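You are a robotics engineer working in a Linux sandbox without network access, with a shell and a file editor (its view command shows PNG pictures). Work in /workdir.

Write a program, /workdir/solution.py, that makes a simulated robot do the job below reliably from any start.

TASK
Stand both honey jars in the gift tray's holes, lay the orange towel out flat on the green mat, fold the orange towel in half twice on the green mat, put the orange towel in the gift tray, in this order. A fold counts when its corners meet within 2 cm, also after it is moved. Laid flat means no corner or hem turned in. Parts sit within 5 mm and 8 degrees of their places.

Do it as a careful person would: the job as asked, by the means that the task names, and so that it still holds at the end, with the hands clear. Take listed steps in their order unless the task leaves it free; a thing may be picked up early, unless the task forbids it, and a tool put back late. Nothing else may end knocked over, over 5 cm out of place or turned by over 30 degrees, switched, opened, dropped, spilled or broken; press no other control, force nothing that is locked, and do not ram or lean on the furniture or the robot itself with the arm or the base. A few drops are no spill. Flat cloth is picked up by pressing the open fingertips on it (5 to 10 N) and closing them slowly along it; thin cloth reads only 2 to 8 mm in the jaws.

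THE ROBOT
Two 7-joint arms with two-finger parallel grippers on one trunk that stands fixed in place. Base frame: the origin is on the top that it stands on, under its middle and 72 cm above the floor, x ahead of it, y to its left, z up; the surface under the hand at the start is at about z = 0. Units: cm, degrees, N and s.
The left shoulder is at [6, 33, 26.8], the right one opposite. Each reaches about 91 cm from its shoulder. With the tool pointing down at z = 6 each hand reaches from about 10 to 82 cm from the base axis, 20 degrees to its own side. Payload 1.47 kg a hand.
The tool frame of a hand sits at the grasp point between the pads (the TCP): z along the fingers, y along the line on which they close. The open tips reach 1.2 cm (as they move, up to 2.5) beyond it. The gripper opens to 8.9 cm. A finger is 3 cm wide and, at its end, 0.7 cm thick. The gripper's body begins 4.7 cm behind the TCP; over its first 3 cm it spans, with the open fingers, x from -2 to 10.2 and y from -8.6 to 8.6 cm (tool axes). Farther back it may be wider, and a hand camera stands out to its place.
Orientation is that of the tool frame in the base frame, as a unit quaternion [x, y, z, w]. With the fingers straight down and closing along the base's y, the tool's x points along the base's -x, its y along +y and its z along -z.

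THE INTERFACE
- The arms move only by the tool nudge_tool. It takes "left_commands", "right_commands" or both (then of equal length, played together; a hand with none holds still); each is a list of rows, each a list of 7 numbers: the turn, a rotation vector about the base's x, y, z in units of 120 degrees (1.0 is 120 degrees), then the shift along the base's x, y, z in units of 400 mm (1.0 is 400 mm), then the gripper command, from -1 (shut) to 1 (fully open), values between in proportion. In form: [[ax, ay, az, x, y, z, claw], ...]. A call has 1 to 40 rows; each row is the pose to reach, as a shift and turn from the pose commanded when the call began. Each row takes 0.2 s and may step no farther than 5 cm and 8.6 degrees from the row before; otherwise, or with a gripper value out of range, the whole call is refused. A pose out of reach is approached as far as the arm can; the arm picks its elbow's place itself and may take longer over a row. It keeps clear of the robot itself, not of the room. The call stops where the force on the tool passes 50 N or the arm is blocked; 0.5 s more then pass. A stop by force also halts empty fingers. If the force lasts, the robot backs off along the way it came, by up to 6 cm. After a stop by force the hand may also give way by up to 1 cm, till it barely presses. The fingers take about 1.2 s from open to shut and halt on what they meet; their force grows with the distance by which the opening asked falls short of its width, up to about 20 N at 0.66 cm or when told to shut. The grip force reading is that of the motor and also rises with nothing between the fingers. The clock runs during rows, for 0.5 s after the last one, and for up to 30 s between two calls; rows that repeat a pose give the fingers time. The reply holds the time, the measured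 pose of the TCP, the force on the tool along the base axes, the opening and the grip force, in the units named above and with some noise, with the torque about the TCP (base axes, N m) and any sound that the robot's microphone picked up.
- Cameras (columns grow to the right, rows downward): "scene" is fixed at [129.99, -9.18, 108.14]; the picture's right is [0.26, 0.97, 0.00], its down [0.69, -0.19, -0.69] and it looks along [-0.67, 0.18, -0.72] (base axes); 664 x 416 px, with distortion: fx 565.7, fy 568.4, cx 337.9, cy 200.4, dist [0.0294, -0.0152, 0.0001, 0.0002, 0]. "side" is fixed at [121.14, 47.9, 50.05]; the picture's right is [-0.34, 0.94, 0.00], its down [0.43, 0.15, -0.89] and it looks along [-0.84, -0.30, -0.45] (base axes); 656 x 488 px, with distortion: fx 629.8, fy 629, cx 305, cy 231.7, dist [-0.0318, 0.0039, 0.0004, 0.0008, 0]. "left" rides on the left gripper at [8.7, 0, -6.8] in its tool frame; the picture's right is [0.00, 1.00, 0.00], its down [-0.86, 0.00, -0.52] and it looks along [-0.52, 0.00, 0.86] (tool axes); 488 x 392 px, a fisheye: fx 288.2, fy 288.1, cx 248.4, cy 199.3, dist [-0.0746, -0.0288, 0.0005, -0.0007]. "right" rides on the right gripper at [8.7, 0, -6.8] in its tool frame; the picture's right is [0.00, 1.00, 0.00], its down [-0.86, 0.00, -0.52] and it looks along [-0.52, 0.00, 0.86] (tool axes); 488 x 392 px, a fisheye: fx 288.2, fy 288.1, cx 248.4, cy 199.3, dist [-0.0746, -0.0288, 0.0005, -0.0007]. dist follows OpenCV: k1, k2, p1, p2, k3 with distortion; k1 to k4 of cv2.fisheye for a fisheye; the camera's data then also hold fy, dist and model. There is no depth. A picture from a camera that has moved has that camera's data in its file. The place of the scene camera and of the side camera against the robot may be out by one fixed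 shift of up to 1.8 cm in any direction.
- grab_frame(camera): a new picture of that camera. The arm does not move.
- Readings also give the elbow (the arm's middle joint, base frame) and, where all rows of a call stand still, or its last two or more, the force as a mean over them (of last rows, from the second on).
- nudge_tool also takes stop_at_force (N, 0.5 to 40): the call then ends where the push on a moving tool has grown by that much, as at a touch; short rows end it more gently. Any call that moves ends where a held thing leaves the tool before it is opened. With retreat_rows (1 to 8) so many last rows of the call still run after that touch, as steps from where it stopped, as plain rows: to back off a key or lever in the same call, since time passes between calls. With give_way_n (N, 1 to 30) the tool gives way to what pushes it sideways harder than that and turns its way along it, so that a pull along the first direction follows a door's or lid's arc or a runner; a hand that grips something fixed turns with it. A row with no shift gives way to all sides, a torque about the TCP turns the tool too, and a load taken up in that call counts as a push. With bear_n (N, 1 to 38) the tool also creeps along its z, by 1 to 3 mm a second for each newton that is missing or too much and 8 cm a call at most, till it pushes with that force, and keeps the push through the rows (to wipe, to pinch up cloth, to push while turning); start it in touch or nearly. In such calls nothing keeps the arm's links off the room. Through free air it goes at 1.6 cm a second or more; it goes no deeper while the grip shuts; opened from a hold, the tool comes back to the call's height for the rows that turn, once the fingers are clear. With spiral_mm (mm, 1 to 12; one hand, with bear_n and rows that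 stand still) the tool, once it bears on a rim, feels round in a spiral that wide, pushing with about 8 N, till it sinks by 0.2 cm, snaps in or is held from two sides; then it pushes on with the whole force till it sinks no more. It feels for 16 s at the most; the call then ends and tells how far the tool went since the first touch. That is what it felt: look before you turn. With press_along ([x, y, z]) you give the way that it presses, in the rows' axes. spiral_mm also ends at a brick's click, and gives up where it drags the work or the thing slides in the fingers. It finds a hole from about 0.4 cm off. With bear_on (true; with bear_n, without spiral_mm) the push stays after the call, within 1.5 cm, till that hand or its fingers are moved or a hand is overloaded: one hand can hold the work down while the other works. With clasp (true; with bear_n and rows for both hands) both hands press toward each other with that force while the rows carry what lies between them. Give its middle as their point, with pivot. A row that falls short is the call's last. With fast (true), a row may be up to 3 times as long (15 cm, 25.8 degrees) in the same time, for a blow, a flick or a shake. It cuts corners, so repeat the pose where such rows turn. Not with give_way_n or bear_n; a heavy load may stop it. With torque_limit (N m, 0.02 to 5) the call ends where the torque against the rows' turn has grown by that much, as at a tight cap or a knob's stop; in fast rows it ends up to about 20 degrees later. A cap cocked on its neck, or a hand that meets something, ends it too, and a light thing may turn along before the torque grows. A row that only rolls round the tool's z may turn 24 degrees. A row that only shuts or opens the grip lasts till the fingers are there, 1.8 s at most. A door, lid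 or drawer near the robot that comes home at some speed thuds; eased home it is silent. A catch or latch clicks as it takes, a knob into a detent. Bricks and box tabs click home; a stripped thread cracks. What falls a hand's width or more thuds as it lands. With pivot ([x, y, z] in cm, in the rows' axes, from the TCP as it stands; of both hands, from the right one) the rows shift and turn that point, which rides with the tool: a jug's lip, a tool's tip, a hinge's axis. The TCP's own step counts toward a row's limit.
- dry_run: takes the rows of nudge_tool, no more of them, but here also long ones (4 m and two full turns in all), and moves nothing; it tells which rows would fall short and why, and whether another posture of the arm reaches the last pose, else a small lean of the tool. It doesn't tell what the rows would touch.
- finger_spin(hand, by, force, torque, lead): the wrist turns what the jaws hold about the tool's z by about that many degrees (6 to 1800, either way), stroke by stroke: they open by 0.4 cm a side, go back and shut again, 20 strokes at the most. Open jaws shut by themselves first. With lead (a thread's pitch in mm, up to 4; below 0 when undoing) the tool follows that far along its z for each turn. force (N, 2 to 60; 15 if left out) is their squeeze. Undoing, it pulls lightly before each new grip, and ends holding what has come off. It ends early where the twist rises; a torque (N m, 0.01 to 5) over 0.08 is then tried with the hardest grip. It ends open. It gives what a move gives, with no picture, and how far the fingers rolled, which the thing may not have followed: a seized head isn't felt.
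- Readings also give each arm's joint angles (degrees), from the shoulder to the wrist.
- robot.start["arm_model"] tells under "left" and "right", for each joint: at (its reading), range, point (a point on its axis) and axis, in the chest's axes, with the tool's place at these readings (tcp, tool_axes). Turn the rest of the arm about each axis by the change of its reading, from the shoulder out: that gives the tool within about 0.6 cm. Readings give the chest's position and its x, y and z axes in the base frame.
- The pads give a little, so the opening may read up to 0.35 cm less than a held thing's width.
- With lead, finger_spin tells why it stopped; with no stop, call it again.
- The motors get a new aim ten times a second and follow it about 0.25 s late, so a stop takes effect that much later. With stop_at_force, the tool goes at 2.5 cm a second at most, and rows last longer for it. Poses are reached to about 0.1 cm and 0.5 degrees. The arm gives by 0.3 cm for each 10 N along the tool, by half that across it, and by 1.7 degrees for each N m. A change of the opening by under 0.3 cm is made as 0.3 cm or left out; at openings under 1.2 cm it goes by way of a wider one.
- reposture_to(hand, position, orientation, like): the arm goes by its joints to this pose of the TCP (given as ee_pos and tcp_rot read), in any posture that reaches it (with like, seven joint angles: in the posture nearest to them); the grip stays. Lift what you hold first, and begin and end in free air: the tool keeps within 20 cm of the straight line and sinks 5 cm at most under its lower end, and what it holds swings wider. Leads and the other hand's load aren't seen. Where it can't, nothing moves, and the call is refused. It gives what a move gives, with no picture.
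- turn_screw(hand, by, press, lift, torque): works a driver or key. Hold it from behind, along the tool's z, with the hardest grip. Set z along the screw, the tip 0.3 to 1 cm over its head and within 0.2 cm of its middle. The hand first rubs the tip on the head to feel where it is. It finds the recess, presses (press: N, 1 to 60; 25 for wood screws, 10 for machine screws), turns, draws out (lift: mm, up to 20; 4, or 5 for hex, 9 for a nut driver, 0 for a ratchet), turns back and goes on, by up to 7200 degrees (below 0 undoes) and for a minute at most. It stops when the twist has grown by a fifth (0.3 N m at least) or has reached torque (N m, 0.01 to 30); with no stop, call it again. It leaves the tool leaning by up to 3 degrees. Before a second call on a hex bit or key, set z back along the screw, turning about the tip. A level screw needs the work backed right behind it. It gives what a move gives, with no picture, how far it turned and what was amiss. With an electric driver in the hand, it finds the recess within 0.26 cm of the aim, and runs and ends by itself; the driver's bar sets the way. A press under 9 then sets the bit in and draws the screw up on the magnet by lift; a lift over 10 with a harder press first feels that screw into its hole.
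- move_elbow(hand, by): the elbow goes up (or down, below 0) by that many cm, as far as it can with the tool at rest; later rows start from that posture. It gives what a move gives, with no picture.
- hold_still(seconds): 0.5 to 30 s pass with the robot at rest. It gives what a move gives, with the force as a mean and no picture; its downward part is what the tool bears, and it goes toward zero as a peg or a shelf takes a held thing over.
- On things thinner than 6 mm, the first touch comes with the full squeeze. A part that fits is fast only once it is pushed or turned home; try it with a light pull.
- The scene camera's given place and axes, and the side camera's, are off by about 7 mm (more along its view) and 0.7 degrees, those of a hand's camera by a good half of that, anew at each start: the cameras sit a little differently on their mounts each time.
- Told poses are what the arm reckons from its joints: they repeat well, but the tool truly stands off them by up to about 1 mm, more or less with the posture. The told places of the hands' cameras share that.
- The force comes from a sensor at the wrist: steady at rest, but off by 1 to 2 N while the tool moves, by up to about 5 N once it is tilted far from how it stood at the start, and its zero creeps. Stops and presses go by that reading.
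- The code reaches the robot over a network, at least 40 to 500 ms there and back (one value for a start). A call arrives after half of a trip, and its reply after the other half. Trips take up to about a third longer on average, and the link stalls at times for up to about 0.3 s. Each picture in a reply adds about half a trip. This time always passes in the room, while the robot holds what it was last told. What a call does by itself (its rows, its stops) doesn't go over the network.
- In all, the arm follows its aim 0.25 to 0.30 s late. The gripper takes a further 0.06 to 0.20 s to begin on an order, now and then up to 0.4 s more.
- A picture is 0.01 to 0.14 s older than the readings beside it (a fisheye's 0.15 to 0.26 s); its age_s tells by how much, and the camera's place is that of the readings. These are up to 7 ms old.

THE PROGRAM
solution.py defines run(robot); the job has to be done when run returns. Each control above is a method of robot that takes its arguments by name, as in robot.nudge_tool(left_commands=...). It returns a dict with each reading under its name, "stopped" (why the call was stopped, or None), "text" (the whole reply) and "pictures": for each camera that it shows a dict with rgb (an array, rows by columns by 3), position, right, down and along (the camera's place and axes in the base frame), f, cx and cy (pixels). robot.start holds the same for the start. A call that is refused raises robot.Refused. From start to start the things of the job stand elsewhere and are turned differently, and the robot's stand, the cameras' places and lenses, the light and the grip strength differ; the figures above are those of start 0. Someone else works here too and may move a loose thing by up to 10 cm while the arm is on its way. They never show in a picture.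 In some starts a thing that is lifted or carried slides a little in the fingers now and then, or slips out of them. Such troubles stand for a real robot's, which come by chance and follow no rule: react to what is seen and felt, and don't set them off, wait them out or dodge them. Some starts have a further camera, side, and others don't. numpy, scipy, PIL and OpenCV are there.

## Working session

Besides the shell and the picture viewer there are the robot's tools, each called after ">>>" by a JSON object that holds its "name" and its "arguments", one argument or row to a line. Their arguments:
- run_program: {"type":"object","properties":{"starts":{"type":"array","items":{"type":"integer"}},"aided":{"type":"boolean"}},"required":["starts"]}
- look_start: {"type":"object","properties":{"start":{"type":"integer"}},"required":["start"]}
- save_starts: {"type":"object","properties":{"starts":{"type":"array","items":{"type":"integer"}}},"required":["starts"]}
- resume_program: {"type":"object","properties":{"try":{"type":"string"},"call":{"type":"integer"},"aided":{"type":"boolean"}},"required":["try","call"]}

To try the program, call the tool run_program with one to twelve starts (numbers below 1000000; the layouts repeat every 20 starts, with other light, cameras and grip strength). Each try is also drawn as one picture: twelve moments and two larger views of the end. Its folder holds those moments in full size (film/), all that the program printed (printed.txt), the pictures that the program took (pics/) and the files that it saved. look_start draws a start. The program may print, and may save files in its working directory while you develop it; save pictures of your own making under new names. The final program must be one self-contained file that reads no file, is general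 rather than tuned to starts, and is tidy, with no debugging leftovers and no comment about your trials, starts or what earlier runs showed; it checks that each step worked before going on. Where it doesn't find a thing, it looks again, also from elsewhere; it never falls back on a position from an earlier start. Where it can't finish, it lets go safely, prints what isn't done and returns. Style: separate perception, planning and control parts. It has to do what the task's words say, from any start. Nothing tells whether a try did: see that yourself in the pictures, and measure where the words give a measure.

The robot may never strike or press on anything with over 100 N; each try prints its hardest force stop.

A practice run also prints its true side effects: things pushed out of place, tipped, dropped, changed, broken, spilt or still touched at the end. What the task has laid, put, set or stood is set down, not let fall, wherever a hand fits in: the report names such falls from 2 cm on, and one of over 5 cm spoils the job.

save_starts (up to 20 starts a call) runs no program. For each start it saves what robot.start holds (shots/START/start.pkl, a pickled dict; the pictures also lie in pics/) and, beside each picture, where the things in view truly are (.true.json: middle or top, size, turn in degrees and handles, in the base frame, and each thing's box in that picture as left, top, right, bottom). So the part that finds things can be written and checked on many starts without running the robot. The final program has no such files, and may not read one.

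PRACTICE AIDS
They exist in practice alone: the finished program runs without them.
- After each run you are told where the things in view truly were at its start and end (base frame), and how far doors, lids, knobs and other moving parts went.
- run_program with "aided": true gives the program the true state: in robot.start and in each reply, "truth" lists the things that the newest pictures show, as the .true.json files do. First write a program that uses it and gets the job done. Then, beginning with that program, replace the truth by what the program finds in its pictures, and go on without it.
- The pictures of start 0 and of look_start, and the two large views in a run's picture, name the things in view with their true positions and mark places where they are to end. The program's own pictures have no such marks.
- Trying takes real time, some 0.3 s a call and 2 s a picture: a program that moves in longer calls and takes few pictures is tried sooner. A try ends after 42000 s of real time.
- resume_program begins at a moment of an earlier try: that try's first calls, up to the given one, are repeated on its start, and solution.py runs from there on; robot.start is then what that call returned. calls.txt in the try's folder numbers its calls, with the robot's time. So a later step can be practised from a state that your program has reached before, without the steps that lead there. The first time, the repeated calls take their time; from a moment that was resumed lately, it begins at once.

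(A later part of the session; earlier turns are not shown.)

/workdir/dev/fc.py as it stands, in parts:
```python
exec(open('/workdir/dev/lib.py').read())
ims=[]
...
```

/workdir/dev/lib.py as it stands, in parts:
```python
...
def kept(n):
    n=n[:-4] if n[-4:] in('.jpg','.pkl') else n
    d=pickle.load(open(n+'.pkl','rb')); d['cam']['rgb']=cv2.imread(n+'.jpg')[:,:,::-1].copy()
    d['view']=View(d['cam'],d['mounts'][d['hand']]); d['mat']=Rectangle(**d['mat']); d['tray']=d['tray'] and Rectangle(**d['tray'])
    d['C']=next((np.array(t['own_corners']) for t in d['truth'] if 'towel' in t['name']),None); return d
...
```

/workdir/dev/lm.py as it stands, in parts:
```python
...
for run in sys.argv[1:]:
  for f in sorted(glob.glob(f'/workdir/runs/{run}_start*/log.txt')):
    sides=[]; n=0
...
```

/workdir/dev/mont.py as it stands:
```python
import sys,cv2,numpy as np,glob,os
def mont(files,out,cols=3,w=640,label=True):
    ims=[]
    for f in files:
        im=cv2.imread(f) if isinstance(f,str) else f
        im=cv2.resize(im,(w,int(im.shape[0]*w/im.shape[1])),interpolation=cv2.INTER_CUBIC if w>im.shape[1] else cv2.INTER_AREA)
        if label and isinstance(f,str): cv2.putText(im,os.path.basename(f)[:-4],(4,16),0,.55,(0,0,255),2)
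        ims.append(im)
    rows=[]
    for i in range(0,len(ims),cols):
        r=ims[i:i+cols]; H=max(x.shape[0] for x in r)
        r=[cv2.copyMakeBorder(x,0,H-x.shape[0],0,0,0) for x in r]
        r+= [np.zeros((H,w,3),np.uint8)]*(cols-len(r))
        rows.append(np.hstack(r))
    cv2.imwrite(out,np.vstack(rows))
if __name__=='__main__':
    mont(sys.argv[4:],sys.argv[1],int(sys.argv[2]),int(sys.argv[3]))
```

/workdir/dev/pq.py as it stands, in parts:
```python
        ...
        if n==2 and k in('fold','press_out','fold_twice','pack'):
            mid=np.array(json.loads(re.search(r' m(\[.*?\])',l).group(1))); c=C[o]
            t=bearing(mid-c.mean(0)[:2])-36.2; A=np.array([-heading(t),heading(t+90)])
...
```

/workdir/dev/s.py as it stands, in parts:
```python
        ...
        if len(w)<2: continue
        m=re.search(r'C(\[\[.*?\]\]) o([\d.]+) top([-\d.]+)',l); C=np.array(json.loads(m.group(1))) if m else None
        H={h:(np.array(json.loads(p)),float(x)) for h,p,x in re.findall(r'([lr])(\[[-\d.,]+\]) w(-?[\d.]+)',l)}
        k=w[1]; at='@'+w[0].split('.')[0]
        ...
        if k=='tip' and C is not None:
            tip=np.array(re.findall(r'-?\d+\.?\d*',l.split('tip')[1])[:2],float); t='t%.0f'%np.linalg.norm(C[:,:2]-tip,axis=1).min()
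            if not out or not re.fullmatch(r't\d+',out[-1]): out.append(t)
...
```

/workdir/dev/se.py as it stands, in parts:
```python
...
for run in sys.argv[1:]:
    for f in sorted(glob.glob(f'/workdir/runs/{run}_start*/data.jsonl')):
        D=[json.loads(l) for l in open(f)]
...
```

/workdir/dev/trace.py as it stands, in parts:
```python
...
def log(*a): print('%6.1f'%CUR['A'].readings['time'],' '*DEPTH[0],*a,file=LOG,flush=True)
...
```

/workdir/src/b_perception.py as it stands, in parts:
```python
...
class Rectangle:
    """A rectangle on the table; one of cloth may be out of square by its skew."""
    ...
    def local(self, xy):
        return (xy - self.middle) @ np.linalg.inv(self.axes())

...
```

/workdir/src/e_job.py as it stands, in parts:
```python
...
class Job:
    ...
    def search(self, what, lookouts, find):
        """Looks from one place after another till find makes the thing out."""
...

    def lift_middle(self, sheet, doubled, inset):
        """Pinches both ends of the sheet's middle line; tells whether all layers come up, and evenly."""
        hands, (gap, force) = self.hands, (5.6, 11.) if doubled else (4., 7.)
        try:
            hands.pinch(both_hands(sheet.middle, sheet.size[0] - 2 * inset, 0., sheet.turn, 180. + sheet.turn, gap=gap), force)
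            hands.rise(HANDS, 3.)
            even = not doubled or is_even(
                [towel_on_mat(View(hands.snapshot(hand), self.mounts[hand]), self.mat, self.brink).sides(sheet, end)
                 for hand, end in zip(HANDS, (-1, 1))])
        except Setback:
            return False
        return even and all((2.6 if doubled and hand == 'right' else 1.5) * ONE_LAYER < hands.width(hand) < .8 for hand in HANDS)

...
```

```bash
cd /workdir && for r in 138 139 141; do python3 dev/s.py $r | grep SPREAD | sed 's/^\([0-9]*:\)\?.*SPREAD/\1/' | sed 's/ t[0-9]*//g; s/ R[lr]//g' | cut -c1-330; done
```

```text
 w27/24 [21.6x31.5 f0.4 F1=3.0,0.1@928] <10.8,10.8> <10.8,10.9> <15.7,15.8> [21.4x31.6 f0.2 F1=0.9,0.2@948] w36/36 <12.6,12.4> <13.7,11.4> UNEVEN@967 [21.7x24.7 f0.5 F1=1.9,0.2@978] <12.4,12.6> <14.,11.3> [21.3x30.5 f1.6 F1=1.8,0.1@994] <15.8,16.2> <15.5,13.7> [21.5x31.7 f0.4 F1=1.6,0.2@1011] <16.,16.> <17.,15.1> w41/116 <13.4,1
181: w29/29 [21.6x31.5 f0.3 F1=0.5,0.7@490] <10.7,11.> <10.8,11.> <16.,15.8> [21.4x31.6 f0.3 F1=0.5,0.4@510] w36/60 <14.1,12.1> <12.1,13.> UNEVEN@529 [21.7x25.6 f0.7 F1=1.4,1.2@541] <14.,12.6> <12.7,12.9> [21.6x31.4 f0.4 F1=1.2,1.1@559] <16.,15.3> <15.8,16.4> w44/112 <11.7,10.7> <13.2,12.5> UNEVEN@577 [21.7x24.1 f1.2 F1=0.9,1.0@
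183: w29/29 [21.6x31.4 f0.2 F1=0.1,0.9@432] <10.7,10.9> <10.8,11.> <15.9,15.9> [21.4x31.5 f0.3 F1=0.2,0.5@453] w48/115 <13.8,12.7> <14.,12.6> UNEVEN@473 [21.7x25.6 f0.9 F1=0.8,0.6@485] <13.,12.8> <13.4,12.6> [21.4x30.6 f1.3 F1=0.4,0.6@502] <16.,16.> <15.1,14.2> [21.6x31.8 f0.3 F1=0.3,0.7@521] <16.2,15.8> <16.8,15.4> w43/120 <13.
 w29/29 [21.6x31.5 f0.4 F1=0.9,1.8@884] <10.8,11.> <10.8,10.9> <15.9,15.9> [21.4x31.6 f0.2 F1=0.6,1.0@905] w36/115 <13.1,11.3> <13.5,12.7> UNEVEN@925 [21.6x25.4 f1.0 F1=0.7,1.1@938] <13.2,12.> <13.5,12.4> [21.5x31.2 f0.9 F1=0.6,1.1@955] <16.8,15.4> <15.7,14.7> [21.6x31.8 f0.3 F1=0.6,1.0@973] <16.7,15.3> <16.5,15.5> w41/120 <12.7
 w28/28 [21.6x31.6 f0.2 F1=1.6,0.5@784] <10.9,10.8> <10.9,10.8> <16.,15.9> [21.5x31.7 f0.3 F1=1.2,0.5@803] w52/40 <13.2,12.6> <12.9,13.8> UNEVEN@825 [21.6x26.9 f0.6 F1=1.1,0.7@836] <12.7,13.7> <13.9,14.2> [21.5x31.2 f0.9 F1=1.1,0.7@851] <15.5,16.7> <15.2,15.5> [21.6x31.9 f0.3 F1=1.3,0.6@868] <15.4,16.6> <15.7,16.4> w36/48 <13.,1
186: w27/27 [21.6x31.7 f0.2 F1=0.5,0.4@418] <10.9,10.9> <10.9,10.9> <15.9,16.> [21.4x31.8 f0.3 F1=0.6,0.5@439] w43/47 <12.8,13.> <12.9,12.6> [16.3x22.1 f0.7 F2=1.7@488] pr1.2 [21.9x16.3 f0.5 F2=1.3@547] sf(1.2,0.4) sf(0.3,0.8) pr1.3 [22.0x16.3 f0.5 F2=1.3@572] sf(1.1,0.6) sf(0.3,0.8) [22.0x16.3 f0.6 F2=1.3@585] w90a1.3 [21.2x16.
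 w28/25 [21.6x31.8 f0.2 F1=0.7,0.6@578] <10.8,10.9> <10.8,11.> <16.2,16.> [21.4x31.8 f0.3 F1=0.6,0.7@597] w39/48 <12.8,12.5> <12.9,12.8> [16.2x22.2 f0.8 F2=2.3@640] pr2.0 [22.1x16.2 f0.5 F2=2.1@695] sf(1.4,0.2) sf(0.3,0.8) pr1.5 [21.8x16.3 f0.5 F2=1.5@718] sf(1.1,0.5) sf(0.3,0.7) [21.9x16.2 f0.3 F2=1.5@730] w76a1.5 [20.8x15.9 f1
191: w24/24 [21.6x31.3 f0.5 F1=0.6,0.7@479] <10.7,11.> <10.8,11.> <16.2,16.1> [21.4x31.6 f0.2 F1=0.5,0.3@499] w53/44 <12.7,12.4> <11.2,13.3> UNEVEN@522 [21.6x25.1 f0.6 F1=0.4,0.7@534] <13.6,12.2> <11.7,14.> [21.6x30.9 f0.7 F1=0.3,0.5@551] <15.6,14.9> <15.,17.3> [21.6x31.7 f0.3 F1=0.3,0.5@567] <16.5,15.6> <15.2,17.2> w59/36 <12.7
194: w27/27 [21.7x31.7 f0.3 F1=0.4,0.9@406] <10.9,11.> <10.9,11.> <16.,16.> [21.5x31.8 f0.4 F1=0.2,0.9@428] w34/46 <13.,13.> <12.9,12.6> [16.3x22.6 f1.0 F2=2.3@476] pr1.6 [22.0x16.3 f0.9 F2=1.6@537] sf(1.2,0.4) sf(0.4,1.1) pr6.2 [22.1x16.4 f0.6 F2=2.0@564] sf(1.9,0.0) sf(0.3,1.1) pr1.3 [22.1x16.4 f0.5 F2=1.3@590] sf(1.2,0.5) sf(
196: w24/24 [21.6x31.8 f0.3 F1=1.6,0.6@440] <10.8,11.> <10.8,11.> <16.2,16.1> [21.6x31.9 f0.2 F1=0.5,0.9@461] w36/56 <13.1,12.2> <12.8,12.1> [16.3x21.8 f0.3 F2=1.1@508] pr0.9 [21.8x16.2 f0.2 F2=1.0@563] sf(0.7,0.9) sf(0.1,0.9) [21.9x16.2 f0.2 F2=1.0@575] w64a1.0 [20.1x16.2 f0.5 F2=1.1@629] [20.2x16.3 f0.2 F2=1.1@629] sf(0.7,0.9)
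197: w24/28 [21.5x31.5 f0.4 F1=0.5,0.8@416] <10.8,10.9> <10.7,10.9> <16.2,15.9> [21.4x31.6 f0.4 F1=0.5,0.6@436] w35/53 <12.8,12.5> <13.1,12.2> [16.2x21.8 f0.6 F2=1.4@484] pr1.2 [21.8x16.3 f0.5 F2=1.3@537] sf(1.2,0.4) sf(0.4,0.7) pr1.2 [21.7x16.3 f0.4 F2=1.2@561] sf(1.1,0.5) sf(0.4,0.7) [21.7x16.3 f0.4 F2=1.2@573] w63a1.3 [20.8x1
198: w27/24 [21.7x31.7 f0.3 F1=0.5,0.7@468] <10.8,11.> <10.9,11.> <16.1,16.> [21.5x31.8 f0.3 F1=0.3,0.5@489] w35/49 <13.,12.5> <13.6,12.9> [16.3x21.7 f0.3 F2=1.5@538] pr1.3 [21.7x16.3 f0.3 F2=1.4@598] sf(0.6,1.3) sf(0.1,0.7) pr1.3 [21.7x16.3 f0.3 F2=1.3@623] sf(0.6,1.4) sf(0.1,0.6) [21.7x16.3 f0.3 F2=1.3@637] w81a1.4 [20.4x15.8 
200: w27/27 [21.6x31.6 f0.3 F1=0.5,0.7@457] <10.8,10.9> <10.9,10.9> <16.1,15.9> [21.4x31.7 f0.4 F1=0.5,0.6@476] w47/47 <12.9,12.8> <12.9,12.8> [16.3x21.7 f0.3 F2=1.2@523] pr1.1 [21.8x16.2 f0.3 F2=1.2@578] sf(0.6,0.9) sf(0.1,0.7) [21.8x16.2 f0.3 F2=1.2@590] w66a1.2 [21.1x16.1 f0.7 F2=1.2@637] [21.3x16.3 f0.3 F2=1.2@637] sf(0.8,0.
201: w30/30 [21.6x31.5 f0.2 F1=0.5,0.7@424] <10.8,10.9> <10.8,10.9> <15.9,15.8> [21.4x31.6 f0.3 F1=0.4,0.6@444] w44/44 <12.8,12.4> <12.6,12.3> [16.2x22.1 f0.7 F2=2.5@491] pr1.3 [21.9x16.2 f0.3 F2=1.5@549] sf(1.0,0.2) sf(0.2,0.9) [21.9x16.2 f0.3 F2=1.5@561] w70a1.5 [21.0x15.9 f0.7 F2=1.3@611] [21.4x16.1 f0.3 F2=1.3@611] sf(0.9,0.
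 w28/28 [21.6x31.5 f0.3 F1=1.1,0.3@728] <10.7,10.9> <10.8,11.> <15.9,15.9> [21.4x31.6 f0.2 F1=0.3,0.2@748] w45/35 <12.,10.8> <12.4,12.5> [16.2x21.8 f1.0 F2=1.6@800] pr1.5 [21.5x16.3 f0.7 F2=1.5@859] sf(0.8,1.1) sf(0.4,0.6) pr1.5 [21.5x16.3 f0.5 F2=1.5@885] sf(0.8,1.2) sf(0.4,0.6) [21.5x16.3 f0.5 F2=1.5@899] w77a1.6 [20.2x16.2 f1
 w29/29 [21.5x31.6 f0.2 F1=0.1,0.7@402] <10.9,10.8> <10.8,10.8> <15.8,15.8> [21.4x31.7 f0.1 F1=0.2,0.6@422] w36/47 <12.7,11.7> <12.6,12.7> [16.0x21.9 f0.5 F2=1.3@470] pr1.0 [21.9x16.0 f0.5 F2=1.1@527] sf(0.8,0.6) sf(1.0,-0.5) [21.9x16.1 f0.5 F2=1.1@539] w65a2.0 [21.1x15.9 f0.7 F2=1.5@597] [21.5x16.1 f0.6 F2=1.5@597] sf(1.5,0.6) 
 w27/27 [21.6x31.6 f0.5 F1=2.2,1.5@621] <10.8,10.9> <10.9,10.9> <15.9,15.9> [21.5x31.6 f0.2 F1=1.2,0.2@642] w36/48 <12.6,12.4> <12.5,13.5> [16.1x21.9 f0.5 F2=1.9@693] pr2.1 [21.9x16.1 f0.4 F2=2.1@745] sf(0.4,0.9) sf(0.3,0.4) [21.9x16.1 f0.4 F2=2.1@758] w69a2.1 [21.2x16.0 f0.5 F2=2.6@810] [21.4x16.1 f0.4 F2=2.6@810] sf(0.6,1.0) s
209: w28/28 [21.6x31.9 f0.4 F1=0.3,0.8@471] <10.8,10.9> <10.9,10.9> <16.,16.1> [21.5x32.0 f0.3 F1=0.3,0.3@492] w36/48 <13.,12.7> <12.7,12.8> [16.2x22.3 f0.5 F2=2.3@544] pr2.2 [22.2x16.3 f0.7 F2=2.2@605] sf(1.8,0.1) sf(0.3,0.9) pr2.0 [22.1x16.3 f0.7 F2=2.0@632] sf(1.6,0.4) sf(0.3,0.8) pr1.5 [22.1x16.2 f0.6 F2=1.5@657] sf(1.3,0.6)
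 w28/28 [21.8x31.9 f0.4 F1=1.1,2.9@1967] <10.9,10.9> <10.8,10.9> <16.1,16.> [21.5x31.9 f0.4 F1=1.2,1.2@1988] w36/48 <13.1,12.5> <13.1,12.4> [16.4x21.9 f0.4 F2=2.4@2039] pr1.8 [21.8x16.4 f0.3 F2=1.9@2097] sf(1.5,0.4) sf(0.5,0.6) pr2.0 [21.8x16.4 f0.3 F2=2.0@2123] sf(1.4,0.6) sf(0.5,0.6) [21.8x16.4 f0.3 F2=2.0@2137] w92a1.9 [21.1x
211: w29/29 [21.6x31.6 f0.3 F1=0.6,0.7@663] <10.8,10.9> <10.8,11.> <16.,16.> [21.3x31.6 f0.3 F1=0.6,0.6@684] w40/47 <12.9,12.5> <12.9,12.6> [16.3x22.1 f0.7 F2=2.6@730] pr1.6 [21.9x16.3 f0.4 F2=1.6@788] sf(1.3,0.4) sf(0.3,1.0) pr1.3 [21.6x16.3 f0.6 F2=1.3@813] sf(1.1,0.5) sf(0.3,0.9) [21.9x16.3 f0.3 F2=1.3@826] w87a1.3 [21.2x16.1
213: w31/25 [21.6x31.5 f0.4 F1=0.4,0.7@378] <10.8,10.9> <10.8,10.9> <15.9,15.9> [21.4x31.6 f0.2 F1=0.4,0.6@397] w48/45 <12.4,12.2> <12.7,12.7> [16.2x22.1 f0.8 F2=2.5@443] pr1.3 [21.9x16.2 f0.5 F2=1.4@498] sf(1.3,-0.1) sf(0.5,1.0) pr1.3 [21.8x16.2 f0.6 F2=1.3@520] sf(1.2,0.2) sf(0.5,0.9) [21.9x16.2 f0.5 F2=1.3@532] w64a1.3 [21.1x
 w25/28 [21.6x31.4 f0.4 F1=2.1,1.0@1204] <10.9,10.9> <10.8,10.9> <16.,16.1> [21.4x31.5 f0.2 F1=0.2,0.6@1223] w59/25 <11.9,13.2> <12.,14.2> UNEVEN@1244 [21.5x26.3 f1.8 F1=1.0,0.8@1255] <11.3,13.5> <13.5,14.5> [21.4x31.5 f0.5 F1=0.8,0.8@1271] <14.8,16.8> <14.7,16.7> w59/104 <11.5,14.3> <12.,13.3> UNEVEN@1288 [21.5x24.8 f1.4 F1=1.0
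 w25/28 [21.6x31.5 f0.3 F1=0.8,0.5@1822] <10.8,10.8> <10.8,10.9> <16.,16.> [21.4x31.6 f0.3 F1=0.9,0.6@1841] w39/45 <11.2,12.2> <11.9,13.6> UNEVEN@1863 [21.7x26.2 f0.6 F1=0.8,0.7@1873] <12.8,13.6> <12.1,14.4> [21.4x30.9 f1.1 F1=0.8,0.6@1889] <14.3,15.5> <14.9,17.4> [21.6x31.8 f0.2 F1=0.8,0.6@1906] <15.5,16.5> <15.1,17.2> w39/48 <
214: w24/27 [21.6x31.7 f0.2 F1=0.5,0.9@394] <10.9,10.9> <10.9,10.9> <16.,15.9> [21.4x31.8 f0.3 F1=0.4,1.0@415] w43/49 <13.2,12.2> <13.2,13.> [16.4x21.9 f0.3 F2=1.2@460] pr1.0 [21.9x16.4 f0.3 F2=1.1@517] sf(0.8,1.3) sf(0.2,0.7) pr1.0 [21.8x16.4 f0.3 F2=1.0@542] sf(0.7,1.3) sf(0.2,0.7) [21.8x16.4 f0.3 F2=1.0@554] w81a1.1 [21.1x16.
217: w28/28 [21.6x31.4 f0.5 F1=0.8,0.6@475] <10.8,10.9> <10.8,10.9> <16.2,15.9> [21.5x31.5 f0.3 F1=0.2,0.3@495] w36/64 <12.7,12.2> <13.1,13.3> [16.2x21.7 f0.3 F2=1.1@548] pr1.0 [21.7x16.1 f0.3 F2=1.1@600] sf(0.5,0.9) sf(0.2,0.4) [21.7x16.1 f0.3 F2=1.1@612] w73a1.1 [20.9x16.0 f0.4 F2=0.9@663] [21.1x16.1 f0.3 F2=0.9@663] sf(0.5,0.
219: w28/28 [21.5x31.6 f0.4 F1=0.7,0.9@369] <10.8,10.8> <10.9,10.9> <16.,16.> [21.3x31.6 f0.2 F1=0.4,0.5@390] w45/53 <12.7,12.4> <12.1,12.8> [16.2x21.9 f0.4 F2=1.1@437] pr1.2 [21.8x16.2 f0.3 F2=1.1@496] sf(0.5,1.1) sf(0.3,0.7) [21.8x16.2 f0.3 F2=1.1@509] w80a1.0 [20.8x15.7 f2.0 F2=0.9@559] [21.2x15.7 f0.4 F2=0.9@559] sf(0.3,0.2)
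203: w24/29 [21.6x31.7 f0.2 F1=0.7,0.5@434] <10.8,10.9> <10.8,10.9> <16.1,16.> unb unb [21.5x31.7 f0.4 F1=0.6,0.5@459] w40/53 <13.,12.8> <12.9,12.9> [16.2x22.1 f0.6 F2=1.6@507] pr1.2 [21.9x16.2 f0.4 F2=1.3@566] [21.9x16.2 f0.4 F2=1.3@576] sf(1.1,0.6) sf(0.3,0.6) [21.9x16.2 f0.4 F2=1.3@589] w79a1.2 [20.7x16.1 f0.7 F2=1.2@642] [21
 w23/27 [21.6x31.6 f0.3 F1=1.1,0.7@464] <11.,10.8> <10.9,10.8> <16.,15.9> unb unb [21.4x31.6 f0.2 F1=0.8,0.6@486] w36/36 <12.6,12.3> <13.7,11.9> UNEVEN@504 [21.6x26.3 f0.5 F1=0.8,1.4@515] <13.8,13.5> <14.1,12.2> [21.5x31.7 f0.4 F1=0.8,1.4@532] <15.9,15.5> <17.2,15.2> w61/120 <14.1,12.7> <13.8,14.5> UNEVEN@553 [21.6x27.9 f0.9 F1=
 w27/23 [21.6x31.6 f0.3 F1=0.2,0.6@957] <10.8,10.8> <10.8,10.8> <15.9,15.9> unb unb [21.4x31.6 f0.3 F1=0.2,0.3@978] w40/44 <12.8,12.9> <12.4,12.4> [16.2x22.5 f1.0 F2=2.7@1024] pr2.6 [22.3x16.2 f0.9 F2=2.6@1080] [22.3x16.2 f0.9 F2=2.6@1090] sf(1.7,-0.1) sf(0.3,1.0) pr2.3 [22.2x16.2 f0.8 F2=2.3@1112] sf(1.4,0.2) sf(0.3,1.0) pr2.0 
 w27/23 [21.6x31.7 f0.2 F1=0.4,0.4@1629] <10.8,10.8> <10.8,10.9> <15.8,15.8> unb unb [21.4x31.7 f0.2 F1=0.5,0.3@1649] w36/44 <12.9,12.9> <12.5,13.> [16.2x22.2 f0.8 F2=2.6@1695] pr2.4 [22.0x16.3 f1.0 F2=2.4@1751] [21.9x16.3 f1.0 F2=2.4@1760] sf(1.4,0.1) sf(0.5,0.8) pr2.1 [22.0x16.2 f0.8 F2=2.1@1783] sf(1.2,0.1) sf(0.5,0.8) pr2.0 
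208: w28/32 [21.6x31.5 f0.2 F1=0.4,0.5@384] <10.8,10.9> <10.8,11.> <15.8,15.9> unb unb [21.5x31.6 f0.2 F1=0.2,0.4@417] w60/28 <13.1,12.5> <13.3,13.> UNEVEN@438 [21.5x27.1 f0.7 F1=0.1,0.5@448] <12.6,13.9> <14.5,13.8> [21.6x31.3 f0.6 F1=0.2,0.6@465] <15.3,16.9> <15.4,15.6> [21.6x31.8 f0.3 F1=0.2,0.5@481] <15.3,16.8> <16.1,16.> w40
 w28/28 [21.5x31.6 f1.0 F1=0.9,0.7@798] <10.8,10.9> <10.8,10.9> <15.9,15.9> unb unb [21.4x31.7 f1.0 F1=0.9,0.4@824] w52/48 <13.4,12.4> <12.5,13.> [16.1x21.8 f0.5 F2=1.5@871] pr1.4 [21.9x16.1 f0.4 F2=1.4@924] unb [21.9x16.1 f0.4 F2=0.7@950] [21.9x16.1 f0.4 F2=0.7@960] sf(0.5,0.8) sf(0.4,0.5) [21.9x16.0 f0.4 F2=0.7@972] w68a1.0 [2
 w29/24 [21.7x31.5 f0.3 F1=1.0,0.8@727] <10.8,10.8> <10.9,10.9> <16.,15.9> unb unb [21.5x31.6 f0.2 F1=0.8,0.5@749] w43/24 <11.3,11.3> <13.2,13.7> UNEVEN@772 [21.8x25.1 f1.5 F1=0.7,1.2@784] <12.,11.6> <14.,13.9> [21.5x31.8 f0.3 F1=1.0,1.0@800] <16.1,15.8> <16.1,16.> w41/41 <12.6,12.7> <12.1,13.7> UNEVEN@822 [21.6x26.6 f0.6 F1=0.9
 w24/29 [21.7x31.6 f0.1 F1=0.7,0.8@1468] <10.9,10.9> <10.9,10.8> <15.9,15.9> unb unb [21.5x31.7 f0.2 F1=0.5,0.8@1489] w41/36 <12.8,12.5> <12.8,13.2> [16.4x23.4 f2.5 F2=22.8@1539] !!fold:fold do not meet@1539 END@1545 22.8 z-1
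212: w33/23 [21.6x31.8 f0.5 F1=0.5,0.8@388] <10.8,11.> <10.8,11.> <16.4,16.> unb unb [21.6x31.9 f0.3 F1=0.5,0.6@407] w43/49 <14.,12.1> <12.7,12.9> UNEVEN@429 [21.8x26.0 f0.4 F1=0.5,1.0@439] <14.8,11.7> <14.1,12.2> [21.6x31.4 f0.8 F1=0.4,0.8@455] <16.8,14.1> <17.1,15.2> [21.7x31.9 f0.2 F1=0.4,0.8@471] <17.5,14.7> <16.9,15.2> w40/
 w26/33 [21.7x31.5 f0.2 F1=1.7,0.3@1203] <10.8,10.9> <10.9,11.> <16.,16.> unb unb [21.5x31.7 f0.3 F1=1.4,0.4@1225] w49/59 <12.1,12.5> <12.7,13.7> UNEVEN@1246 [21.8x26.1 f0.8 F1=1.4,0.4@1257] <13.,13.4> <13.5,12.7> [21.6x31.4 f0.6 F1=1.7,0.3@1272] <15.4,15.4> <16.7,15.6> [21.8x32.1 f0.3 F1=1.7,0.4@1288] <16.1,16.1> <16.8,15.6> w4
 w27/24 [21.7x31.5 f0.2 F1=0.6,2.0@768] <10.9,10.8> <10.9,10.9> <15.9,15.9> unb unb [21.6x31.6 f0.2 F1=0.7,1.3@796] w41/44 <12.7,13.> <12.7,12.7> [16.1x22.9 f1.2 F2=3.0@843] pr2.1 [21.8x16.0 f1.0 F2=2.1@902] [21.9x16.0 f1.0 F2=2.1@912] sf(1.5,0.0) sf(0.3,0.2) pr1.6 [21.6x16.0 f0.7 F2=1.6@936] sf(1.1,0.5) sf(0.3,0.2) [21.7x16.1 f
218: w27/27 [21.6x31.6 f0.3 F1=0.5,0.6@511] <10.8,10.9> <10.8,10.9> <16.,15.9> unb unb [21.5x31.7 f0.3 F1=0.5,0.6@533] w35/59 <12.9,12.3> <12.8,12.1> [16.1x21.9 f0.4 F2=1.2@581] pr1.0 [21.6x16.2 f0.4 F2=1.6@641] unb [21.8x16.1 f0.5 F2=1.6@669] [21.8x16.2 f0.5 F2=1.6@680] sf(1.4,0.1) sf(0.4,0.6) pr0.8 [21.7x16.1 f0.5 F2=0.8@704] 
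227: w29/23 [21.4x31.5 f0.3 F1=1.0,0.9@563] <10.7,10.9> <10.8,11.> <16.1,15.9> unb unb [21.4x31.7 f0.5 F1=1.0,1.6@588] w23/44 <13.2,12.5> <14.,12.7> UNEVEN@615 [21.5x26.1 f0.8 F1=1.4,1.5@628] <13.2,13.6> <14.,12.4> [21.4x30.7 f1.5 F1=1.1,1.2@647] <14.7,14.9> <17.1,15.4> [21.5x31.9 f0.4 F1=1.1,1.3@667] <15.9,16.3> <17.1,15.5> w44
 w27/27 [21.6x31.6 f0.6 F1=0.5,2.1@632] <10.8,10.9> <10.8,10.9> <16.,16.> unb unb [21.4x31.6 f0.4 F1=0.4,0.5@654] w40/44 <12.6,12.7> <13.1,12.4> [16.2x22.1 f0.7 F2=2.3@698] pr1.5 [21.9x16.2 f0.4 F2=1.6@754] [21.9x16.2 f0.4 F2=1.6@763] sf(1.4,-0.1) sf(0.6,0.3) pr1.4 [21.9x16.2 f0.5 F2=1.4@787] sf(1.3,0.2) sf(0.6,0.3) [21.9x16.2 f
 w28/24 [21.6x31.6 f0.3 F1=0.5,0.2@885] <10.8,10.8> <11.,11.> <15.8,15.9> unb unb [21.6x31.7 f0.2 F1=0.3,0.3@908] w40/60 <12.8,12.5> <12.9,13.5> [16.1x22.2 f0.4 F2=1.2@964] pr1.6 [22.1x16.1 f0.5 F2=1.6@1019] unb [22.1x16.1 f0.6 F2=1.1@1050] [22.1x16.1 f0.6 F2=1.1@1060] sf(0.6,1.0) sf(0.2,0.7) pr1.2 [22.0x16.2 f0.5 F2=1.2@1088] s
```

```bash
cd /workdir && cat > dev/f3.py <<'EOF'
exec(open('/workdir/dev/lib.py').read())
import re
for run in sys.argv[1:]:
  for f in sorted(glob.glob(f'/workdir/runs/{run}_start*/log.txt')):
    L=open(f).read().splitlines()
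    for i,l in enumerate(L):
        if ' unbend_corners R' in l:
            R=[float(x) for x in re.findall(r'-?\d+\.?\d*',l.split('R(')[1].split(')')[0])]
            C=np.array(eval(re.search(r'C(\[\[.*?\]\])',l).group(1))); m=np.array(eval(re.search(r' m(\[.*?\])',l).group(1)))
            t=float(l.split()[0])
            D=[d for d in map(json.loads,open(f.replace('log.txt','data.jsonl'))) if d['tag']=='rect' and abs(d['t']-t)<.3][-1]['R']
            S=Rectangle(np.array(D[:2]),D[2],np.array(D[3:5]),D[5])
            loc=S.local(C[:,:2]); top=C[:,2].argsort()
            pairs=[(0,1),(2,3)]
            hm=[loc[list(p),1].mean() for p in sorted(pairs,key=lambda p:C[list(p),2].sum())]
            sides=[]; 
            for k in L[i+1:]:
                w=k.split()
                if w[1]=='sides': sides.append([float(x) for x in re.findall(r'-?\d+\.?\d*',k.split('sides')[1])])
                if w[1]=='lift_middle': break
            print(f.split('start')[1][:3],'%5d'%t,w[2][0],'/'.join(re.findall(r' w(-?[\d.]+)',k)),'centre %5.2f hem bot %5.2f top %5.2f'%(S.local(m)[1],*hm),'turn %5.1f skew %5.1f w %.1f'%(S.turn,S.skew,S.size[1]),'diff',*['%5.1f'%(s[1]-s[0]) for s in sides],'sum',*['%5.1f'%(s[1]+s[0]) for s in sides])
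EOF
python3 dev/f3.py 138 139 141 | sort -k3,3 -k6,6n
```

```text
183   905 F 0.36/1.15 centre -0.25 hem bot -0.56 top -0.36 turn   0.9 skew  -0.2 w 31.6 diff  -1.8  -0.8 sum  24.4  26.2
183   453 F 0.48/1.15 centre -0.16 hem bot -0.21 top -0.21 turn   0.2 skew   0.0 w 31.5 diff  -1.1  -1.4 sum  26.5  26.6
210   749 F 0.43/0.24 centre -0.13 hem bot -0.16 top -0.06 turn   0.7 skew  -0.6 w 31.6 diff   0.0   0.5 sum  22.6  26.9
180   948 F 0.36/0.36 centre -0.10 hem bot -0.27 top  0.03 turn   0.6 skew  -0.4 w 31.6 diff  -0.2  -2.3 sum  25.0  25.1
227   588 F 0.23/0.44 centre -0.10 hem bot  0.30 top -0.17 turn   2.8 skew  -0.2 w 31.7 diff  -0.7  -1.3 sum  25.7  26.7
204   486 F 0.36/0.36 centre -0.07 hem bot -0.40 top -0.10 turn  -0.3 skew  -0.3 w 31.6 diff  -0.3  -1.8 sum  24.9  25.6
184   803 F 0.52/0.40 centre -0.02 hem bot -0.13 top  0.17 turn   0.1 skew  -0.8 w 31.7 diff  -0.6   0.9 sum  25.8  26.7
208   417 F 0.60/0.28 centre  0.03 hem bot  0.15 top -0.05 turn  -0.1 skew   0.1 w 31.6 diff  -0.6  -0.3 sum  25.6  26.3
181   510 F 0.36/0.60 centre  0.07 hem bot  0.27 top  0.02 turn  -0.3 skew   0.2 w 31.6 diff  -2.0   0.9 sum  26.2  25.1
213  1841 F 0.39/0.45 centre  0.11 hem bot -0.23 top  0.17 turn   1.9 skew  -1.1 w 31.6 diff   1.0   1.7 sum  23.4  25.5
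213  1223 F 0.59/0.25 centre  0.13 hem bot  0.03 top  0.18 turn   0.3 skew   0.1 w 31.5 diff   1.3   2.2 sum  25.1  26.2
212   407 F 0.43/0.49 centre  0.16 hem bot  0.46 top  0.11 turn  -0.5 skew   0.1 w 31.9 diff  -1.9   0.2 sum  26.1  25.6
212  1225 F 0.49/0.59 centre  0.16 hem bot -0.01 top  0.09 turn  -0.2 skew  -0.5 w 31.7 diff   0.4   1.0 sum  24.6  26.4
191   499 F 0.53/0.44 centre  0.19 hem bot  0.44 top  0.19 turn  -0.9 skew   0.5 w 31.6 diff  -0.3   2.1 sum  25.1  24.5
229   654 T 0.40/0.44 centre -0.16 hem bot -0.01 top -0.26 turn   0.2 skew   0.4 w 31.6 diff   0.1  -0.7 sum  25.3  25.5
210  1489 T 0.41/0.36 centre -0.11 hem bot -0.27 top  0.03 turn   0.6 skew  -0.7 w 31.7 diff  -0.3   0.4 sum  25.3  26.0
190   597 T 0.39/0.48 centre -0.09 hem bot  0.21 top -0.24 turn  -0.3 skew  -0.1 w 31.8 diff  -0.3  -0.1 sum  25.3  25.7
204  1649 T 0.36/0.44 centre -0.09 hem bot -0.23 top -0.33 turn   1.1 skew  -0.7 w 31.7 diff   0.0   0.5 sum  25.8  25.5
200   476 T 0.47/0.47 centre -0.08 hem bot  0.21 top -0.19 turn   0.1 skew   0.3 w 31.7 diff  -0.1  -0.1 sum  25.7  25.7
204   978 T 0.40/0.44 centre -0.07 hem bot -0.04 top -0.09 turn   0.1 skew   0.0 w 31.6 diff   0.1   0.0 sum  25.7  24.8
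208   824 T 0.52/0.48 centre -0.07 hem bot -0.35 top  0.10 turn  -0.4 skew  -0.3 w 31.7 diff  -1.0   0.5 sum  25.8  25.5
209  1988 T 0.36/0.44 centre -0.07 hem bot  0.34 top -0.31 turn  -0.1 skew   0.5 w 31.9 diff  -0.6  -0.7 sum  25.6  25.5
219   390 T 0.45/0.53 centre -0.07 hem bot -0.27 top  0.08 turn  -1.1 skew   0.0 w 31.6 diff  -0.3   0.7 sum  25.1  24.9
186   439 T 0.43/0.47 centre -0.06 hem bot  0.04 top -0.31 turn   0.3 skew   0.3 w 31.8 diff   0.2  -0.3 sum  25.8  25.5
197   436 T 0.35/0.53 centre -0.06 hem bot  0.15 top -0.15 turn   1.1 skew   0.2 w 31.6 diff  -0.3  -0.9 sum  25.3  25.3
215   796 T 0.41/0.44 centre -0.04 hem bot -0.01 top  0.09 turn   0.1 skew  -0.6 w 31.6 diff   0.3   0.0 sum  25.7  25.4
198   489 T 0.35/0.49 centre -0.02 hem bot  0.32 top -0.03 turn  -0.2 skew   0.1 w 31.8 diff  -0.5  -0.7 sum  25.5  26.5
211   684 T 0.40/0.47 centre -0.02 hem bot  0.20 top -0.25 turn   1.0 skew  -0.4 w 31.6 diff  -0.4  -0.3 sum  25.4  25.5
194   428 T 0.34/0.46 centre  0.00 hem bot  0.07 top -0.18 turn  -0.1 skew   0.1 w 31.8 diff   0.0  -0.3 sum  26.0  25.5
203   459 T 0.40/0.53 centre  0.01 hem bot  0.09 top -0.26 turn  -0.1 skew   0.2 w 31.7 diff  -0.2   0.0 sum  25.8  25.8
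207   642 T 0.36/0.48 centre  0.01 hem bot -0.16 top -0.16 turn   1.5 skew  -0.3 w 31.6 diff  -0.2   1.0 sum  25.0  26.0
209   492 T 0.36/0.48 centre  0.03 hem bot  0.07 top -0.13 turn   0.9 skew  -0.1 w 32.0 diff  -0.3   0.1 sum  25.7  25.5
202   748 T 0.45/0.35 centre  0.04 hem bot  0.10 top -0.05 turn   0.2 skew  -0.3 w 31.6 diff  -1.2   0.1 sum  22.8  24.9
236   908 T 0.40/0.60 centre  0.04 hem bot -0.10 top -0.00 turn   0.8 skew  -0.4 w 31.7 diff  -0.3   0.6 sum  25.3  26.4
217   495 T 0.36/0.64 centre  0.05 hem bot  0.08 top -0.07 turn   0.4 skew   0.2 w 31.5 diff  -0.5   0.2 sum  24.9  26.4
205   422 T 0.36/0.47 centre  0.06 hem bot -0.02 top  0.03 turn  -0.1 skew   0.0 w 31.7 diff  -1.0   0.1 sum  24.4  25.3
196   461 T 0.36/0.52 centre  0.09 hem bot  0.41 top -0.20 turn   0.5 skew  -0.0 w 31.9 diff  -0.9  -0.7 sum  25.3  24.9
201   444 T 0.44/0.44 centre  0.09 hem bot  0.21 top -0.24 turn   1.0 skew  -0.1 w 31.6 diff  -0.4  -0.3 sum  25.2  24.9
213   397 T 0.48/0.45 centre  0.09 hem bot  0.20 top -0.19 turn   0.2 skew   0.1 w 31.6 diff  -0.2   0.0 sum  24.6  25.4
218   533 T 0.35/0.51 centre  0.09 hem bot  0.23 top -0.27 turn   0.0 skew  -0.1 w 31.7 diff  -0.6  -0.7 sum  25.2  24.9
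214   415 T 0.43/0.49 centre  0.13 hem bot  0.33 top -0.12 turn  -0.5 skew   0.5 w 31.8 diff  -1.0  -0.2 sum  25.4  26.2
```

```bash
cd /workdir && ls keep/141_start212 | grep jpg | tr '\n' ' ' && python3 - <<'EOF'
exec(open('/workdir/dev/lib.py').read())
fs=sorted(glob.glob('/workdir/keep/141_start212/04[0-2]*.jpg'))
print(fs)
ims=[]
for f in fs[:3]:
    d=kept(f); ims.append(d['cam']['rgb'][:,:,::-1].copy())
mont(ims,'/workdir/dev/m.png',3,560)
EOF
```

```text
0040.4.jpg 0044.4.jpg 0047.8.jpg 0050.5.jpg 0069.4.jpg 0071.7.jpg 0074.4.jpg 0078.2.jpg 0097.3.jpg 0100.6.jpg 0136.3.jpg 0167.8.jpg 0170.2.jpg 0201.5.jpg 0208.7.jpg 0249.7.jpg 0277.2.jpg 0322.3.jpg 0338.2.jpg 0388.1.jpg 0407.6.jpg 0429.5.jpg 0439.5.jpg 0455.5.jpg 0471.1.jpg 0489.1.jpg 0499.7.jpg 0515.5.jpg 0530.9.jpg 0547.9.jpg 0563.4.jpg 0568.2.jpg 0600.8.jpg 0619.5.jpg 0648.4.jpg 0666.8.jpg 0696.2.jpg 0714.6.jpg 0746.2.jpg 0764.8.jpg 0796.4.jpg 0798.8.jpg 0831.9.jpg 0838.4.jpg 0878.1.jpg 0905.7.jpg 0926.3.jpg 0937.2.jpg 0941.9.jpg 0972.5.jpg 0974.9.jpg 1011.3.jpg 1018.2.jpg 1058.9.jpg 1085.8.jpg 1137.4.jpg 1153.5.jpg 1203.9.jpg 1225.1.jpg 1246.6.jpg 1257.2.jpg 1272.9.jpg 1288.9.jpg 1310.8.jpg 1321.4.jpg 1337.7.jpg 1353.7.jpg 1371.4.jpg ['/workdir/keep/141_start212/0407.6.jpg', '/workdir/keep/141_start212/0429.5.jpg']
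```

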